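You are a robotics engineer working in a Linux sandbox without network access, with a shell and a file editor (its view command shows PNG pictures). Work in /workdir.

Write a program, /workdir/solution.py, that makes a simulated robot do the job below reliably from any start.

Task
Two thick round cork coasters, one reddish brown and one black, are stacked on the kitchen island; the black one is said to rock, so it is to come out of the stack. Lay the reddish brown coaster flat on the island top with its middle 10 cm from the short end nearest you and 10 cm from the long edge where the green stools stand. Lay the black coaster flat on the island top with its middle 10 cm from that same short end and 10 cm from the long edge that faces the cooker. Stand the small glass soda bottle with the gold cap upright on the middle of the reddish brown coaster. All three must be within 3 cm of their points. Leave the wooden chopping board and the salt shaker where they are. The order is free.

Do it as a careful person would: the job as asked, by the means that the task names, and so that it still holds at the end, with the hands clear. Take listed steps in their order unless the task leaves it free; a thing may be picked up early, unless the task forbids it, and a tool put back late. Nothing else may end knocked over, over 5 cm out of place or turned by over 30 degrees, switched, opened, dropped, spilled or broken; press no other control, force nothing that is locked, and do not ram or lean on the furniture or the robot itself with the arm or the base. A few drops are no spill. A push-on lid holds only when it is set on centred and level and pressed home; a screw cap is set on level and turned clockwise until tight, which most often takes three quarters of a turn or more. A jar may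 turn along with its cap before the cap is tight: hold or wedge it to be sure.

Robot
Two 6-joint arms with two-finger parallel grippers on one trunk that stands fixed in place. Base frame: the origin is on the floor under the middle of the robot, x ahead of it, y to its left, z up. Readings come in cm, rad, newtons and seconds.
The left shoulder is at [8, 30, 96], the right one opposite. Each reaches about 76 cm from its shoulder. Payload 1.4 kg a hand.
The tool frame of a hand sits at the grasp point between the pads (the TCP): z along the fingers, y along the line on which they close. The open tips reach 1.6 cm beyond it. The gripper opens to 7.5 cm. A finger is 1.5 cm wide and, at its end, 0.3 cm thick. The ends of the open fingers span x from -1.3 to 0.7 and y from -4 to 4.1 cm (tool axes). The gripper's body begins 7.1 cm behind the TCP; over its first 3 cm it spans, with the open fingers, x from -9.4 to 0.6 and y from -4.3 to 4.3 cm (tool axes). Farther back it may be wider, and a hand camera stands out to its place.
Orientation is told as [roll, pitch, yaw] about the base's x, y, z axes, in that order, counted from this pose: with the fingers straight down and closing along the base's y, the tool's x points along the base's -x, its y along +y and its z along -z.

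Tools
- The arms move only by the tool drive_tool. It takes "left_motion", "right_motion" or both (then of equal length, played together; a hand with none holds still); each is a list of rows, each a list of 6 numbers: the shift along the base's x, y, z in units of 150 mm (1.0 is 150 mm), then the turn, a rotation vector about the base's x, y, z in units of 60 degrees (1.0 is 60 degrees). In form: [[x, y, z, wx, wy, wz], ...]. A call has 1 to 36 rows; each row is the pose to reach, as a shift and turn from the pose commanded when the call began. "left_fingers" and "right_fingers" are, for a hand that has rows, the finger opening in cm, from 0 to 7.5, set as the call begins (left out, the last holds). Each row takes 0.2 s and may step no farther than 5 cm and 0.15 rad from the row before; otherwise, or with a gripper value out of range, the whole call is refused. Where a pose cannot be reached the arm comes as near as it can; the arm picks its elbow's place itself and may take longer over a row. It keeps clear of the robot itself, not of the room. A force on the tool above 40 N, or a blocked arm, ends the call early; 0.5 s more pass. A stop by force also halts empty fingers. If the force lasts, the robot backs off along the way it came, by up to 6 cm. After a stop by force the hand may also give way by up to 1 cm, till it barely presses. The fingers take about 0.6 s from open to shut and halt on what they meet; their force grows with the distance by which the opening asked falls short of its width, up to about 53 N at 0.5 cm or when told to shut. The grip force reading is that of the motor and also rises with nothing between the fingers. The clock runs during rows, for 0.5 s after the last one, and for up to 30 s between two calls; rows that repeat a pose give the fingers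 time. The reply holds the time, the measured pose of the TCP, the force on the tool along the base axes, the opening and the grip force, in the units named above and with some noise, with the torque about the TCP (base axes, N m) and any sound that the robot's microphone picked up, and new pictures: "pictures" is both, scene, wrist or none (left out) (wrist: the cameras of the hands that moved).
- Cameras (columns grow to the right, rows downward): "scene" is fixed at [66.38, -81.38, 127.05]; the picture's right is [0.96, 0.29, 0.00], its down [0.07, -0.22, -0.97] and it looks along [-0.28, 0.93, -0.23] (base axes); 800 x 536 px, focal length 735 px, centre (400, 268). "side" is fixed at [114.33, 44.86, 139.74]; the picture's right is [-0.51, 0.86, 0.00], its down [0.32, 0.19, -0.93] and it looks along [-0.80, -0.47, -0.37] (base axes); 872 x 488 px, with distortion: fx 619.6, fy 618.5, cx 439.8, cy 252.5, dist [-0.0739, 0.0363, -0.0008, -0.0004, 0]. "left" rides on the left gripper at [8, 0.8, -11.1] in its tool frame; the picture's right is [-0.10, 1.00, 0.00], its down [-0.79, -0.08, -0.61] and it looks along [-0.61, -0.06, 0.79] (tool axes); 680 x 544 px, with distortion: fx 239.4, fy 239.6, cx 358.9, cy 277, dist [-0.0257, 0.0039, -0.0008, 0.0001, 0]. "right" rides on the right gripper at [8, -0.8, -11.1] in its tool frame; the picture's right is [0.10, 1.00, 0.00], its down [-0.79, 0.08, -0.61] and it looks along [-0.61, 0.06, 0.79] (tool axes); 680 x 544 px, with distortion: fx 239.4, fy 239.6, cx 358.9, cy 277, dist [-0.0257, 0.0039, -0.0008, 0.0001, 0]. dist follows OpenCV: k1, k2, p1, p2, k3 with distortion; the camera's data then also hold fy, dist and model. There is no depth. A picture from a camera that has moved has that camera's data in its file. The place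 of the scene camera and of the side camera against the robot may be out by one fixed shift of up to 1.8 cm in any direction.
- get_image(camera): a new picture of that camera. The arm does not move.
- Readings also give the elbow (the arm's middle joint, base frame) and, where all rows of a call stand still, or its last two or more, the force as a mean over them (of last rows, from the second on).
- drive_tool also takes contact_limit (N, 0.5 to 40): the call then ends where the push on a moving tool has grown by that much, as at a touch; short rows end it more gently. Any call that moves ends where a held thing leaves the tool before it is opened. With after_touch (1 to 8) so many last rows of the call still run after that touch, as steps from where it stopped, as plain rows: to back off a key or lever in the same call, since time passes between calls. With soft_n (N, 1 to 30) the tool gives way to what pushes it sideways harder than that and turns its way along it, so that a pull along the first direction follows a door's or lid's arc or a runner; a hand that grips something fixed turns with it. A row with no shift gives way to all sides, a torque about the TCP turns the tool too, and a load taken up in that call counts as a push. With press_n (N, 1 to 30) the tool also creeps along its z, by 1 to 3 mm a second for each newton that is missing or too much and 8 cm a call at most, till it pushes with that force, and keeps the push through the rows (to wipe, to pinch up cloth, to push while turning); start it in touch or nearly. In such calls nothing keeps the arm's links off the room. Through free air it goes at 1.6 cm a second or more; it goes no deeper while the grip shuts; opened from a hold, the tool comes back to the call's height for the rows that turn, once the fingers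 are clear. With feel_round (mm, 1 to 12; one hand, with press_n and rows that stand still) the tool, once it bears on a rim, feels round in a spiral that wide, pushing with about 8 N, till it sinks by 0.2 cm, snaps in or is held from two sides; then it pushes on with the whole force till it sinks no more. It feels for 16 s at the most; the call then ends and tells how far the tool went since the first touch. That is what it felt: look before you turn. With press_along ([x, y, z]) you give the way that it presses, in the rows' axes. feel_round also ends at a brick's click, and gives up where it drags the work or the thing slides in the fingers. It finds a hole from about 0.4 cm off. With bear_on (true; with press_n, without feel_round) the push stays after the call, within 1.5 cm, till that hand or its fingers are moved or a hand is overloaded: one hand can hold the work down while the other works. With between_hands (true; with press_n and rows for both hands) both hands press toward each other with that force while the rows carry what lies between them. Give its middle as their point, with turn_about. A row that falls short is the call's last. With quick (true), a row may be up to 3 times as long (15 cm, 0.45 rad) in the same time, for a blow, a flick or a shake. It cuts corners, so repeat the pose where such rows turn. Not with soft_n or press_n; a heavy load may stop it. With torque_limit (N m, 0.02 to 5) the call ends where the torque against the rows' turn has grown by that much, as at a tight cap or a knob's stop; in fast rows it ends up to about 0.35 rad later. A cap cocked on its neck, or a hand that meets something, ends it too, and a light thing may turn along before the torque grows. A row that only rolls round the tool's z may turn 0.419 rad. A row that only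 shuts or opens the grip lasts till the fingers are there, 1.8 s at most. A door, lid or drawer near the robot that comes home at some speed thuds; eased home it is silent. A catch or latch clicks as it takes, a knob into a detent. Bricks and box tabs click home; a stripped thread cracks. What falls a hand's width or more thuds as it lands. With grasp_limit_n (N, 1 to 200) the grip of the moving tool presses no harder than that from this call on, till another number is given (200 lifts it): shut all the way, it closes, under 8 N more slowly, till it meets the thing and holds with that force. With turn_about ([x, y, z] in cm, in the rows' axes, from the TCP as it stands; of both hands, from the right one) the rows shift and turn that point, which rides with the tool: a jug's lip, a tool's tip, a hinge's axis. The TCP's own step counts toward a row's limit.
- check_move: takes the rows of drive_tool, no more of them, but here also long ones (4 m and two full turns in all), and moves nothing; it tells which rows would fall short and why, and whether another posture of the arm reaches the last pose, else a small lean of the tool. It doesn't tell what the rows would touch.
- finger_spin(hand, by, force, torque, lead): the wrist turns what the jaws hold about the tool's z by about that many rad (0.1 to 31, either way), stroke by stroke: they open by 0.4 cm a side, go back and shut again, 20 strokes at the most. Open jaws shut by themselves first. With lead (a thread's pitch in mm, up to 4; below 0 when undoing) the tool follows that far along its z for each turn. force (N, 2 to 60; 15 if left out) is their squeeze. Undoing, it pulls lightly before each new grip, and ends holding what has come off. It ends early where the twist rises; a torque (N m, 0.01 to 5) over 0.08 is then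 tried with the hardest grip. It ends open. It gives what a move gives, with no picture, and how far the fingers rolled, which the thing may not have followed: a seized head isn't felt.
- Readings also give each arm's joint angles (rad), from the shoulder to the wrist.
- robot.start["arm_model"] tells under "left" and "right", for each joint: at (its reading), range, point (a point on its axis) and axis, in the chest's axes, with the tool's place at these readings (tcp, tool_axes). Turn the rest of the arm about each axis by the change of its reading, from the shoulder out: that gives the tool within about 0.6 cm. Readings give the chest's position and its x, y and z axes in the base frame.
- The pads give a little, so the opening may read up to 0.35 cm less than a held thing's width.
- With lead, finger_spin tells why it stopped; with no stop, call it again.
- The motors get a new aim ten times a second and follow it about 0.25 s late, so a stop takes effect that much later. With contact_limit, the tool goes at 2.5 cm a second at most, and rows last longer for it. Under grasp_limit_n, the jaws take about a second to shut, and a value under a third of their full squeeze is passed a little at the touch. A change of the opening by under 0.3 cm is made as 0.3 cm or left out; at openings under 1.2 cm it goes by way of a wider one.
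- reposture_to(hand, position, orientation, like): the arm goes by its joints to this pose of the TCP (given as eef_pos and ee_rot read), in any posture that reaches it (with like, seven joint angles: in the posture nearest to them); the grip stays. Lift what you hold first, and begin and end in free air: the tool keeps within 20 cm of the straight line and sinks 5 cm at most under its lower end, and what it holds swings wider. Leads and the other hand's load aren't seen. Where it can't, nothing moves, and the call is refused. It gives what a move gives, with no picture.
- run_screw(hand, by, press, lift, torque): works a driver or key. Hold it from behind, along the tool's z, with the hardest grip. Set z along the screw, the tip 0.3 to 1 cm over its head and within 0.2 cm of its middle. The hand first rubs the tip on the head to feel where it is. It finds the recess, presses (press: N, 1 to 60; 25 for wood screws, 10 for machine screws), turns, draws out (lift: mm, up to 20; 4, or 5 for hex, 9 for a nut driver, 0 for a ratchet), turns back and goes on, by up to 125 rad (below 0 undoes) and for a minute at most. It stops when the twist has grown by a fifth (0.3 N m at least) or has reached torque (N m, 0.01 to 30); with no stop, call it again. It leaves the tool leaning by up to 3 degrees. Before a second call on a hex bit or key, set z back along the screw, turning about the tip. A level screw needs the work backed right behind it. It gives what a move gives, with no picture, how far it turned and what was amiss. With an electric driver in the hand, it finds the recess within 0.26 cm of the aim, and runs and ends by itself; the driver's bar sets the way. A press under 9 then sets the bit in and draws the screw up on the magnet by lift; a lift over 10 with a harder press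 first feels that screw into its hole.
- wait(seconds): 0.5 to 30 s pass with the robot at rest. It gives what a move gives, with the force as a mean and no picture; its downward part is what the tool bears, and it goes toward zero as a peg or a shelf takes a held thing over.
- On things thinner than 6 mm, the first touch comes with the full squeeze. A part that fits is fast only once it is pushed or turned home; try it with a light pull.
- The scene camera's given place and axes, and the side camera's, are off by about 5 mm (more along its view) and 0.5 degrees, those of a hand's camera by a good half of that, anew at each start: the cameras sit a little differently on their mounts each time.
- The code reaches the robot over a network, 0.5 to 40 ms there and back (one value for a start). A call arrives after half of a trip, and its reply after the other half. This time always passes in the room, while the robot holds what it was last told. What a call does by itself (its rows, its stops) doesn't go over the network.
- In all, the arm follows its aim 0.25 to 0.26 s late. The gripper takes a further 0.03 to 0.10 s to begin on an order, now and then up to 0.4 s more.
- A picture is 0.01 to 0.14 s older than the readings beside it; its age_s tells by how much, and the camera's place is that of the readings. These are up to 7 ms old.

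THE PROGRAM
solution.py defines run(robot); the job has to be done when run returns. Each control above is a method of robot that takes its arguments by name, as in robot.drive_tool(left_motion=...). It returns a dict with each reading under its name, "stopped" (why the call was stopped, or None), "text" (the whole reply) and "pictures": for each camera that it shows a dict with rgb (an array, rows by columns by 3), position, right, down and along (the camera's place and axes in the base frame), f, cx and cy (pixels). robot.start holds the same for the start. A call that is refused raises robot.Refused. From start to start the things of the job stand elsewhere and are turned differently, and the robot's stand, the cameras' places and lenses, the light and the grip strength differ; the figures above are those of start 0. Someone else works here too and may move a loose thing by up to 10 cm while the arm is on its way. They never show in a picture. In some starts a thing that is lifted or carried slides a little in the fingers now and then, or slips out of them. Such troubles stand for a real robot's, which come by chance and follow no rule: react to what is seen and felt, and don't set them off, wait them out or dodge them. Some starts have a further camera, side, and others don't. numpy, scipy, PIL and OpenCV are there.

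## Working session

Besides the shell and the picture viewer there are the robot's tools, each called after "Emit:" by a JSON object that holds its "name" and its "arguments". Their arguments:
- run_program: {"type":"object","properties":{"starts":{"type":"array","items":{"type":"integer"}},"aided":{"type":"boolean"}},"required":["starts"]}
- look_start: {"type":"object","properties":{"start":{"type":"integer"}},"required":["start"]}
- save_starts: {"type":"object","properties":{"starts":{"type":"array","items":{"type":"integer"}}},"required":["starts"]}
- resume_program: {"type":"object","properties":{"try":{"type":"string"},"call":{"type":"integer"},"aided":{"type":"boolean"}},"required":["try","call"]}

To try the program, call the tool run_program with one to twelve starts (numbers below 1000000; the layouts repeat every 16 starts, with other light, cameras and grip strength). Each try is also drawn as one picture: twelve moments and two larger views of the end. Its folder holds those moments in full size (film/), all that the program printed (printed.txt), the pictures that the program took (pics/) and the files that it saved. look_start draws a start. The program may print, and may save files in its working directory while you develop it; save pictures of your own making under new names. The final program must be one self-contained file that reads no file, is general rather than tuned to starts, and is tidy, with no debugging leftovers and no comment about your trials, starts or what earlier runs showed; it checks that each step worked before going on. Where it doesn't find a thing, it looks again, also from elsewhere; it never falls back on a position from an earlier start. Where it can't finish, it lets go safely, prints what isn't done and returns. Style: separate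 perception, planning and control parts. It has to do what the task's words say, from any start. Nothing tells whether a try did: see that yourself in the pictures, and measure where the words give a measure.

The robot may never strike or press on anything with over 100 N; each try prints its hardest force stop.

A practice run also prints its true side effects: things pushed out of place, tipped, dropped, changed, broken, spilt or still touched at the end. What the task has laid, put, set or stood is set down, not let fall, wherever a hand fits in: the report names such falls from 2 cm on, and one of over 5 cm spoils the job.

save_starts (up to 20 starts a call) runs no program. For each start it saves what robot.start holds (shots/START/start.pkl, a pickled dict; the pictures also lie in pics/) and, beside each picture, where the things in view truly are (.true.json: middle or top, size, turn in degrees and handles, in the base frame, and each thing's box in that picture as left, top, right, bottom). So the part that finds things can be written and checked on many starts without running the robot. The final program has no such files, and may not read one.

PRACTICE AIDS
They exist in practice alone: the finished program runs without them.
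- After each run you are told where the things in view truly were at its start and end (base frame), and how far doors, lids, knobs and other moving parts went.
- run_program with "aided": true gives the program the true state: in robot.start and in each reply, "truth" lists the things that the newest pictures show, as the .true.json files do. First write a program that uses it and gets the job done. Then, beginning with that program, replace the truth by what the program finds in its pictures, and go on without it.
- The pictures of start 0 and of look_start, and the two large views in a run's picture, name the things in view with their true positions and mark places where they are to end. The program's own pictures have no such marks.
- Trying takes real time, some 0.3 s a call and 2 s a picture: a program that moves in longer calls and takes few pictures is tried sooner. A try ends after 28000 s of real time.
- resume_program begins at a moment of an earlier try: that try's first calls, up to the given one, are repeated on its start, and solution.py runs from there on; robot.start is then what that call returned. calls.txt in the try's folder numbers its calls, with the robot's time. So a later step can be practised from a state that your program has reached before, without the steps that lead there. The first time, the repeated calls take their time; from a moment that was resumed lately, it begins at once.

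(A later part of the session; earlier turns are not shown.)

View /tmp/lk.png

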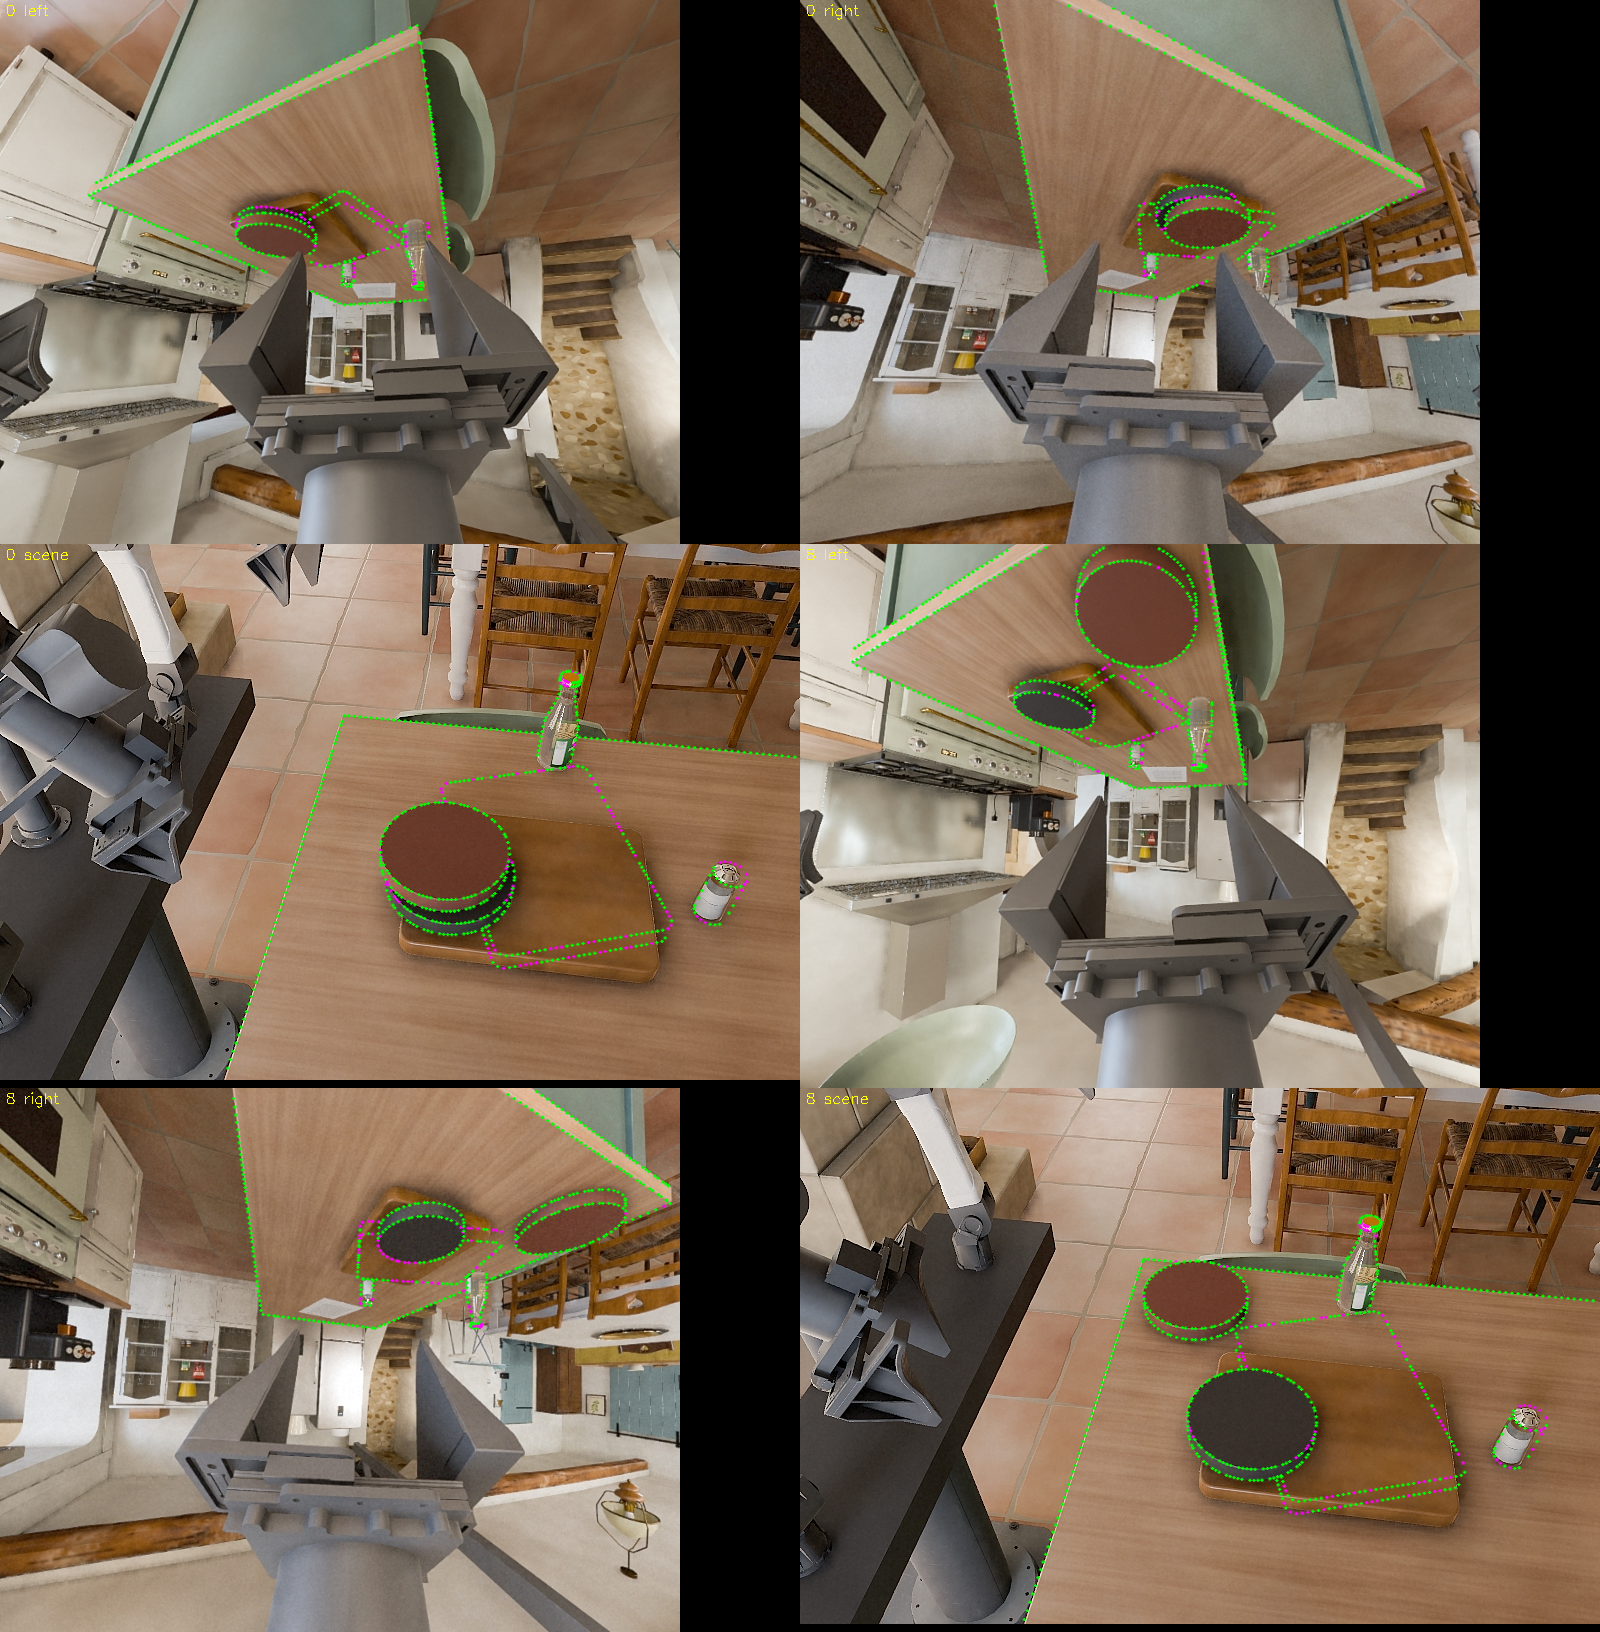

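```bash
cd /workdir; wc -l src/*.py; cat src/a_head.py src/d_find.py src/e_eyes.py
```

```text
  125 src/a_head.py
   92 src/b_kin.py
  409 src/c_vision.py
  120 src/d_find.py
  262 src/e_eyes.py
  447 src/f_plan.py
  302 src/g_ctrl.py
 1757 total
"""Unstack two coasters onto their places on the island and stand the bottle on the red one.

Perception fits the known shapes (island, board, coasters, bottle) to the edges in the pictures.
The same fit tells where a hand truly is, which its motor readings do only roughly.
Planning searches hands and approach directions for reachable, collision-free poses.
Control plays those poses, looks again before every contact and checks every step.

Lengths are in cm, angles in rad unless a name or a docstring says degrees.
"""
import functools
import itertools

import cv2
import numpy as np
from scipy.optimize import linprog
from scipy.spatial.transform import Rotation

# ----------------------------------------------------------------------------------------------
# The things and the task
# ----------------------------------------------------------------------------------------------
TABLE_Z = 90.0
ISLAND_LENGTH, ISLAND_WIDTH, ISLAND_SLAB = 126.0, 70.0, 2.8
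BOARD_LENGTH, BOARD_WIDTH, BOARD_HEIGHT = 32.0, 24.0, 2.8
COASTER_RADIUS, COASTER_HEIGHT = 8.5, 2.4
BOTTLE_RADIUS, BOTTLE_HEIGHT = 2.7, 16.5
BOTTLE_PROFILE = np.array([[0.6, 2.7], [7.0, 2.7], [8.0, 2.58], [12.8, 1.2], [15.5, 1.15]])  # height, radius
CAP_RADIUS, CAP_HEIGHT = 1.5, 0.7
SHAKER_RADIUS, SHAKER_HEIGHT = 2.05, 8.0
GOAL_INSET = 10.0

COASTERS = ("red", "black")
JOB_THINGS = (*COASTERS, "bottle")
RADIUS = {"red": COASTER_RADIUS, "black": COASTER_RADIUS, "bottle": BOTTLE_RADIUS}
NAMES = {"red": "the reddish brown coaster", "black": "the black coaster", "bottle": "the bottle"}
HANDS = ("left", "right")
UP = np.array([0.0, 0.0, 1.0])


class Trouble(Exception):
    """A step did not work out."""


# ----------------------------------------------------------------------------------------------
# Geometry
# ----------------------------------------------------------------------------------------------
def turn_x(angle):
    c, s = np.cos(angle), np.sin(angle)
    return np.array([[1, 0, 0], [0, c, -s], [0, s, c]])


def turn_y(angle):
    c, s = np.cos(angle), np.sin(angle)
    return np.array([[c, 0, s], [0, 1, 0], [-s, 0, c]])


def turn_z(angle):
    c, s = np.cos(angle), np.sin(angle)
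    return np.array([[c, -s, 0], [s, c, 0], [0, 0, 1]])


def turn_by(vector):
    return Rotation.from_rotvec(vector).as_matrix()


def turn_vector(matrix):
    return Rotation.from_matrix(matrix).as_rotvec()


def unit(vectors):
    return vectors / np.maximum(np.linalg.norm(vectors, axis=-1, keepdims=True), 1e-9)


def heading(angle):
    return np.array([np.cos(angle), np.sin(angle), 0.0])


def bearing(vector):
    return np.arctan2(vector[1], vector[0])


def gap_xy(a, b):
    return float(np.hypot(a[0] - b[0], a[1] - b[1]))


def ring(radius, height, count):
    angles = np.arange(count) * 2 * np.pi / count
    return np.c_[radius * np.cos(angles), radius * np.sin(angles), np.full(count, height)]


def ramp(value, low, high):
    return np.clip((value - low) / (high - low), 0.0, 1.0)


class Pose:
    """A position and an orientation. a @ b composes; a.at(points) takes local points outward."""

    def __init__(self, pos=(0, 0, 0), rot=np.eye(3)):
        self.pos, self.rot = np.array(pos, float), np.array(rot, float)

    def at(self, points):
        return np.asarray(points) @ self.rot.T + self.pos

    def local(self, points):
        return (np.asarray(points) - self.pos) @ self.rot

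    def __matmul__(self, other):
        return Pose(self.at(other.pos), self.rot @ other.rot)

    def inverse(self):
        return Pose(-self.pos @ self.rot, self.rot.T)

    def shifted(self, shift):
        return Pose(self.pos + shift, self.rot)

    def stepped(self, step):
        """Shifted by step[:3] and turned about its own position by step[3:], both in outer axes."""
        return Pose(self.pos + step[:3], turn_by(step[3:]) @ self.rot)

    def step_to(self, other):
        return np.r_[other.pos - self.pos, turn_vector(other.rot @ self.rot.T)]

    def toward(self, other, share):
        return self.stepped(share * self.step_to(other))


# ----------------------------------------------------------------------------------------------
# Perception: first guesses, from anywhere on the island
# ----------------------------------------------------------------------------------------------
def coaster_template(material):
    return [(np.r_[ring(3.5, 1.6, 6), ring(7.2, 1.2, 14)], material, 1.0), (ring(11, 1.2, 14), material, -0.7)]


def board_outline(inset):
    return Prism(BOARD_LENGTH - 2 * inset, BOARD_WIDTH - 2 * inset, 2.0, 0, 0, 4.0).ring + BOARD_HEIGHT / 2 * UP


# For each kind of thing: points, the material expected there, and the weight of seeing it.
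TEMPLATES = {
    "red": coaster_template("red"),
    "black": coaster_template("black"),
    "board": [(board_outline(2.5), "timber", 1.0), (board_outline(-3), "timber", -1.0)],
    "bottle": [(ring(0.7, 16.4, 6), "gold", 1.0), (np.r_[ring(3.5, 16.1, 6), ring(0.5, 13.5, 2)], "gold", -1.0),
               (np.r_[ring(1.5, 2.5, 4), ring(1.5, 5.5, 4)], "green", 1.0), (ring(5.5, 4, 8), "green", -0.7)],
    "shaker": [(np.r_[ring(1, 1.5, 4), ring(1, 4, 4)], "white", 1.0), (ring(5, 3, 10), "white", -1.0)],
}


def best_apart(poses, scores, count, distance):
    """The best-scoring poses that lie some distance apart."""
    chosen = []
    for index in np.argsort(-np.asarray(scores))[:3000]:
        if len(chosen) < count and all(gap_xy(poses[index].pos, other.pos) > distance for other in chosen):
            chosen.append(poses[index])
    return chosen


def island_guesses(view):
    """Island poses whose near end and long edges lie on borders of wood in this view."""
    along, across = np.arange(15.0, 115.0), np.arange(-90.0, 90.0)
    grid = np.stack(np.meshgrid(along, across, TABLE_Z, indexing="ij"), axis=-1)[:, :, 0]
    half, length = round(ISLAND_WIDTH / 2), 50
    poses, scores = [], []
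    for yaw in np.radians(np.arange(-60, 61, 2.5)):
        colour, shown = view.sample(grid @ turn_z(yaw).T)
        wood = likeness("wood", colour)

        def border(axis, inward):
            inner, outer = (np.roll(colour, -way, axis) for way in (inward, -inward))
            contrast = np.linalg.norm((inner - outer) * [1, 2.5, 2], axis=-1)
            clear = np.roll(wood * shown, -2 * inward, axis) * np.roll(shown, inward, axis)
            return (ramp(contrast, 0.1, 0.4) * clear).astype(np.float32)

        end = cv2.blur(border(0, 1), (2 * half, 1))
        sides = np.roll(border(1, 1), half, 1) + np.roll(border(1, -1), -half, 1)
        sides = cv2.blur(cv2.dilate(sides, np.ones((1, 3))), (1, length), anchor=(0, 0))
        score = (np.sqrt(np.maximum(end, 0)) * np.sqrt(np.maximum(sides, 0)))[2:length, half:-half]
        row, column = np.unravel_index(np.argmax(score), score.shape)
        poses.append(Pose(turn_z(yaw) @ (grid[row + 2, column + half] + [ISLAND_LENGTH / 2, 0, 0]), turn_z(yaw)))
        scores.append(score.max())
    return best_apart(poses, scores, 2, 8.0)


def resemblance(kind, views, places, rot):
    """For each place, how well the views' colours suit a thing there, summed over the views."""
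    score = np.zeros(len(places))
    for view, (points, material, weight) in itertools.product(views, TEMPLATES[kind]):
        colour, shown = view.sample(places[:, None] + points @ rot.T)
        score += weight * (likeness(material, colour) * shown).mean(axis=1)
    return score


def support_height(places, supports):
    """The height of the highest top under each place."""
    height = np.full(np.shape(places)[:-1], TABLE_Z)
    for body in supports:
        over = body.shape.footprint_gap(body.pose.local(places)) < 0
        height = np.where(over, np.maximum(height, body.pos[2] + body.shape.high), height)
    return height


def resting_pose(place, supports):
    """How a coaster rests over a place: level, or leaning where it is over the edge of a support."""
    underside = np.concatenate([ring(radius, 0, 24) for radius in np.linspace(1, COASTER_RADIUS - 0.6, 8)])
    heights = support_height(place + underside, supports)
    plane = linprog([0, 0, 1], -(underside + UP), -heights, bounds=(None, None)).x
    return Pose([*place[:2], plane[2]], turn_by([np.arctan(plane[1]), -np.arctan(plane[0]), 0]))


def island_places(island, spacing, inset=0.0):
    """A grid over the nearer part of the island's top."""
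    along = np.arange(inset, 85, spacing) - ISLAND_LENGTH / 2
    across = np.arange(inset, ISLAND_WIDTH - inset + 0.1, spacing) - ISLAND_WIDTH / 2
    return island.pose.at(np.stack(np.meshgrid(along, across, 0), axis=-1).reshape(-1, 3))


def thing_guesses(kind, views, island, supports, rises=(0.0,)):
    """Poses on the island where the views show the thing's colours."""
    spacing, yaws = (2.5, np.radians(np.arange(0, 180, 15))) if kind == "board" else (1.0, [0.0])
    places = island_places(island, spacing)
    places[:, 2] = support_height(places, supports)
    places = np.concatenate([places + rise * UP for rise in rises])
    poses, scores = [], []
    for yaw in yaws:
        rot = island.pose.rot @ turn_z(yaw)
        score = resemblance(kind, views, places, rot)
        for index in np.argsort(-score)[:600]:
            poses.append(Pose(places[index], rot))
            scores.append(score[index])
    return best_apart(poses, scores, 4, 5.0)


def stool_side(views, island):
    """+1 where the green stools stand at the island's left long edge, -1 where at its right one."""
    along, out = np.meshgrid(np.arange(5.0, 70.0) - ISLAND_LENGTH / 2, np.arange(1.0, 8.0) + ISLAND_WIDTH / 2)
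    green = {1: 0.0, -1: 0.0}
    for view, side in itertools.product(views, green):
        points = np.dstack([along, side * out, np.full(out.shape, -2.0)])
        eye = island.pose.local(view.camera.pos)
        on_floor = eye + (points - eye) * (eye[2] + TABLE_Z) / (eye[2] + 2.0)
        past_cabinet = side * on_floor[..., 1] > ISLAND_WIDTH / 2
        colour, shown = view.sample(island.pose.at(points))
        green[side] += (likeness("green", colour) * shown * past_cabinet).sum()
    return max(green, key=green.get)


# ----------------------------------------------------------------------------------------------
# Perception: what is believed about the hands and the things
# ----------------------------------------------------------------------------------------------
class ArmError:
    """A Kalman filter for how an arm differs from its readings: joint zeros, base shift and turn, tool shift."""
    INITIAL = np.r_[np.radians([0.5, 0.5, 0.9, 3.5, 1.8, 2.2]), 1.1, 0.5, 0.2, np.radians([0.2, 0.8, 0.3]), [0.25] * 3]
    DRIFT = np.r_[np.radians([0.15, 0.2, 0.25, 0.4, 0.3, 0.3]), np.zeros(6), [0.2] * 3]

    def __init__(self, hand):
        self.hand = hand
        self.state, self.covariance = np.zeros(15), np.diag(self.INITIAL ** 2)
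        self.last_joints = np.zeros(6)

    def frames(self, state):
        """The turn and shift of the whole arm, and the shift of its tool."""
        base = Pose(ARM_BASE[self.hand])
        return base.stepped(state[6:12]) @ base.inverse(), Pose(state[12:])

    def locate(self, joints, state=None):
        """The true tool pose and arm chain at these joint readings."""
        state = self.state if state is None else state
        outer, inner = self.frames(state)
        tool, chain = forward(self.hand, joints + state[:6])
        return outer @ tool @ inner, outer.at(chain)

    def joints_for(self, pose):
        """The joint readings at which the tool truly has this pose, or None."""
        outer, inner = self.frames(self.state)
        joints = inverse(self.hand, outer.inverse() @ pose @ inner.inverse())
        return None if joints is None else joints - self.state[:6]

    def slopes(self, joints):
        here = self.locate(joints)[0]
        return np.array([here.step_to(self.locate(joints, self.state + 1e-4 * axis)[0]) for axis in np.eye(15)]).T / 1e-4

    def expect(self, joints):
        """The tool as a Body to be fitted. The farther the arm has gone since the last look, the less is known."""
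        travel = min(1.0, 0.15 + np.abs(joints - self.last_joints).sum() / 2)
        self.covariance += travel * np.diag(self.DRIFT ** 2)
        self.last_joints = joints
        slopes = self.slopes(joints)
        tool = Body(self.hand, self.locate(joints)[0])
        tool.spread = np.linalg.cholesky(slopes @ self.covariance @ slopes.T)
        return tool

    def learn(self, pose, doubt):
        """Take in the fitted pose of the tool last expected, and the covariance that the fit left."""
        for _ in range(2):
            slopes = self.slopes(self.last_joints)
            expected = slopes @ self.covariance @ slopes.T
            gain = self.covariance @ slopes.T @ np.linalg.inv(expected)
            self.state = self.state + gain @ self.locate(self.last_joints)[0].step_to(pose)
        kept = np.eye(15) - gain @ slopes
        self.covariance = kept @ self.covariance @ kept.T + gain @ doubt @ gain.T


GOOD_MATCH = {"island": 0.6, "board": 0.3, "red": 0.35, "black": 0.25, "bottle": 0.5, "shaker": 0.35}
# What each thing may stand on; in this order they are searched for.
SUPPORTS = {"board": (), "red": ("board", "black"), "black": ("board",), "bottle": ("board", "black", "red"),
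            "shaker": ()}
CLEAR_MATCH = 0.55


class Eyes:
    """Takes pictures and keeps from them the poses of the things and the errors of the arms."""

    def __init__(self, robot):
        self.robot, self.reading = robot, robot.start
        self.errors = {hand: ArmError(hand) for hand in HANDS}
        pictures = robot.start["pictures"]
        self.fixed = {name: picture_pose(pictures[name]) for name in pictures if name not in HANDS}
        self.cameras = (*HANDS, *self.fixed)
        self.mounts = {}
        self.things = {}
        self.held = {}  # for a thing in a hand: the point at which it is held
        self.stool_side = 1

    def photograph(self, names):
        self.reading = self.robot.wait(seconds=0.5)
        views = []
        for name in names:
            picture = self.robot.get_image(camera=name)["pictures"][name]
            if name in self.fixed:
                view = View(picture, Body(name, self.fixed[name]).expect(0.15, 0.15, 0.1, 0.1), Pose())
            else:
                if name not in self.mounts:
                    self.mounts[name] = self.measure_mount(picture, read_pose(self.reading, name))
                view = View(picture, self.errors[name].expect(read_joints(self.reading, name)), self.mounts[name])
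            self.mask_robot(view)
            views.append(view)
        return views

    @staticmethod
    def measure_mount(picture, tool):
        """Where a hand's camera sits on its tool, from the outline of the open fingers."""
        camera = Body("camera", tool.inverse() @ picture_pose(picture)).expect(0.3, 0.3, 0.3, 0.3)
        fit = Fit([View(picture, camera, Pose())], [Body("fingers", Pose())]).search(24).refine()
        return camera.pose if fit.match() > 0.3 else camera.expected

    def mask_robot(self, view):
        for hand in HANDS:
            tool, chain = self.errors[hand].locate(read_joints(self.reading, hand))
            for part in gripper_parts(self.reading[hand + "_width"]):
                view.mask(tool.at(part))
            for start, end, radius in arm_rods(tool, chain) if view.carrier.kind != hand else ():
                view.mask(np.array([start, end]), radius + 0.8)

    def learn_arms(self, fit):
        for view in fit.views:
            if view.carrier.kind in HANDS and fit.match(view=view) > 0.3:
                self.errors[view.carrier.kind].learn(view.carrier.pose, fit.doubt(view.carrier))

    @staticmethod
    def align(view, bodies):
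        """Find a camera's pose against fixed bodies, from several beginnings where it is much in doubt."""
        carrier, random = view.carrier, np.random.default_rng(0)
        expected, options = carrier.expected, []
        doubtful = np.abs(carrier.spread[3:]).max() > np.radians(1) or np.abs(carrier.spread[:3]).max() > 1
        for attempt in range(10 if doubtful else 1):
            carrier.pose = expected.stepped(carrier.spread @ random.normal(0, 1.2, 6) * (attempt > 0))
            carrier.expected = carrier.pose
            fit = Fit([view], [body.expect() for body in bodies]).search(40 if doubtful else 20).search(12)
            carrier.expected = expected
            fit.refine()
            options.append((fit.evidence()[0] - (fit.surprise() ** 2).sum(), carrier.pose))
            if fit.match() > 0.7:
                break
        carrier.pose = max(options, key=lambda option: option[0])[1]

    def find_island(self, views):
        """Try the guesses of all views, and keep the one that suits the hands' pictures best."""
        hand_views = [view for view in views if view.carrier.kind in HANDS]
        options = []
        for pose in [pose for view in views for pose in island_guesses(view)]:
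            if any(gap_xy(pose.pos, island.pos) < 3 and match > 0.85 for _, match, island, _ in options):
                continue
            island = Body("island", pose)
            for view in hand_views:
                self.align(view, [island])
            fit = Fit(hand_views, [island.expect(5.0, 0, 0, 5.0)]).refine()
            merit = fit.evidence()[0] * fit.match() - 2 * (fit.surprise() ** 2).sum()
            match = min(fit.match(view=view) for view in hand_views)
            options.append((merit, match, island, [view.carrier.pose for view in hand_views]))
        _, match, island, poses = max(options, key=lambda option: option[0])
        if match > GOOD_MATCH["island"]:
            for view, pose in zip(hand_views, poses):
                view.carrier.pose = pose
            self.things["island"] = island.expect()
            self.stool_side = stool_side(hand_views, island)
        return "island" in self.things

    def supports(self, kind):
        return [self.things[other] for other in SUPPORTS[kind] if other in self.things]

    def rest(self, body):
        """Put the estimate level on what is under it, if it lies nearly so."""
        height = support_height(body.pos, self.supports(body.kind))
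        if abs(body.pos[2] - height) < 1.0 and body.tilt < 5:
            body.pose = Pose([*body.pos[:2], height], turn_z(bearing(body.pose.rot[:, 0])))

    def fit_alone(self, body, views, reach):
        """Fit one body while the cameras and all else stay as they are."""
        spreads = [view.carrier.spread for view in views]
        for view in views:
            view.carrier.spread = np.zeros((6, 0))
        others = [other for other in self.things.values() if other.kind != body.kind]
        fit = Fit(views, [body], others).search(reach).search(10).refine()
        for view, spread in zip(views, spreads):
            view.carrier.spread = spread
        return fit

    def find(self, kind, views):
        """Search the island for a thing; it is forgotten where it isn't found."""
        former = self.things.pop(kind, None)
        rises = (0.0, COASTER_HEIGHT) if kind == "red" else (0.0,)
        guesses = thing_guesses(kind, views, self.things["island"], self.supports(kind), rises)
        if kind == "black" and "red" in self.things and self.things["red"].pos[2] > TABLE_Z + 1.5:
            guesses.append(self.things["red"].pose.shifted(-COASTER_HEIGHT * UP))
        bodies = [Body(kind, pose) for pose in guesses + ([former.pose] if former else [])]
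        if kind in COASTERS:
            resting = [Body(kind, resting_pose(body.pos, self.supports(kind))) for body in bodies]
            bodies += [body for body in resting if body.tilt > 3]
        options = []
        for body in bodies:
            body.expect(2.0, 0.5 * (kind in COASTERS), 4.0 * (body.tilt > 3), 8.0 * (kind == "board"))
            fit = self.fit_alone(body, views, 24)
            colours = resemblance(kind, views, body.pos[None], body.pose.rot)[0] / len(views)
            within = any(other.gap(body.pos + 1.2 * UP) < 0.5 for other in self.things.values())
            if fit.match() + 0.3 * colours > GOOD_MATCH[kind] and not within:
                options.append((np.sqrt(fit.evidence()[0]) * (fit.match() + 0.5 * colours), body))
        if options:
            self.things[kind] = max(options, key=lambda option: option[0])[1]
            self.rest(self.things[kind])

    def loosen(self, body, times=1.0):
        """Expect a thing where it was: give or take a little, or as it may give in the fingers that hold it."""
        if body.kind not in self.held:
            return body.expect(0.3 * times, 0, 0, 0.5 * times * (body.kind == "board"))
        shift, rise = (0.15, 0.5) if body.kind == "bottle" else (0.5, 0.15)
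        return body.expect(shift * times, rise * times, 2.0 * np.sqrt(times), pivot=self.held[body.kind])

    def polish(self, views, play=1.0):
        """Fit cameras and things together."""
        for kind, body in self.things.items():
            if kind != "island":
                self.loosen(body, play)
        return Fit(views, list(self.things.values())).refine()

    def survey(self):
        """Find what isn't known yet, with all cameras; the first time, that includes the cameras' own errors."""
        if "island" in self.things:
            return self.look(*self.cameras)
        views = self.photograph(self.cameras)
        if self.find_island(views):
            for kind in ("board", "red", "black"):
                self.find(kind, views[:len(HANDS)])
            for view in views[len(HANDS):]:
                view.carrier.expect(1.3, 1.3, 0.5, 0.5)
                self.align(view, self.things.values())
            for kind in ("bottle", "shaker"):
                self.find(kind, views)
            for kind in set(JOB_THINGS) & set(self.things):
                self.rest(self.things[kind])
            self.things["island"].expect(3.0, 0, 0, 3.0)
            self.learn_arms(self.polish(views, play=6.0))
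            self.things["island"].expect()
            self.fixed = {view.carrier.kind: view.carrier.pose for view in views[len(HANDS):]}

    def follow(self, views):
        """Align the cameras and follow the things. Tells for each thing in view how well it matches."""
        for view in views:
            self.align(view, [body for body in self.things.values() if body.kind not in self.held])
        matches = {kind: 0.0 for kind in SUPPORTS if kind not in self.things}
        for kind in (kind for kind in ("board", *JOB_THINGS) if kind in self.things):
            body = self.things[kind]
            former, options = body.pose, []
            for times, reach, handicap in ((1, 10, 0.0), (5, 30, 0.08)):
                body.pose = former
                total, count = self.fit_alone(self.loosen(body, times), views, reach).evidence()
                options.append((total / max(count, 12) - handicap, count, body.pose))
                if options[-1][0] > CLEAR_MATCH:
                    break
            match, count, pose = max(options, key=lambda option: option[0])
            body.pose = pose if match >= GOOD_MATCH[kind] else former
            if count >= 12 and kind not in self.held:
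                matches[kind] = match
        return matches

    def look(self, *cameras):
        """Bring all estimates up to date; what is missed is searched for with all cameras."""
        views = self.photograph(cameras)
        matches = self.follow(views)
        if any(matches.get(kind, 1) < GOOD_MATCH[kind] for kind in JOB_THINGS) and len(views) < len(self.cameras):
            views += self.photograph([name for name in self.cameras if name not in cameras])
            matches = self.follow(views)
        if len(views) == len(self.cameras):
            for kind in SUPPORTS:
                if matches.get(kind, 1) < (CLEAR_MATCH if kind in JOB_THINGS else GOOD_MATCH[kind]):
                    self.find(kind, views)
        self.learn_arms(self.polish(views))
```

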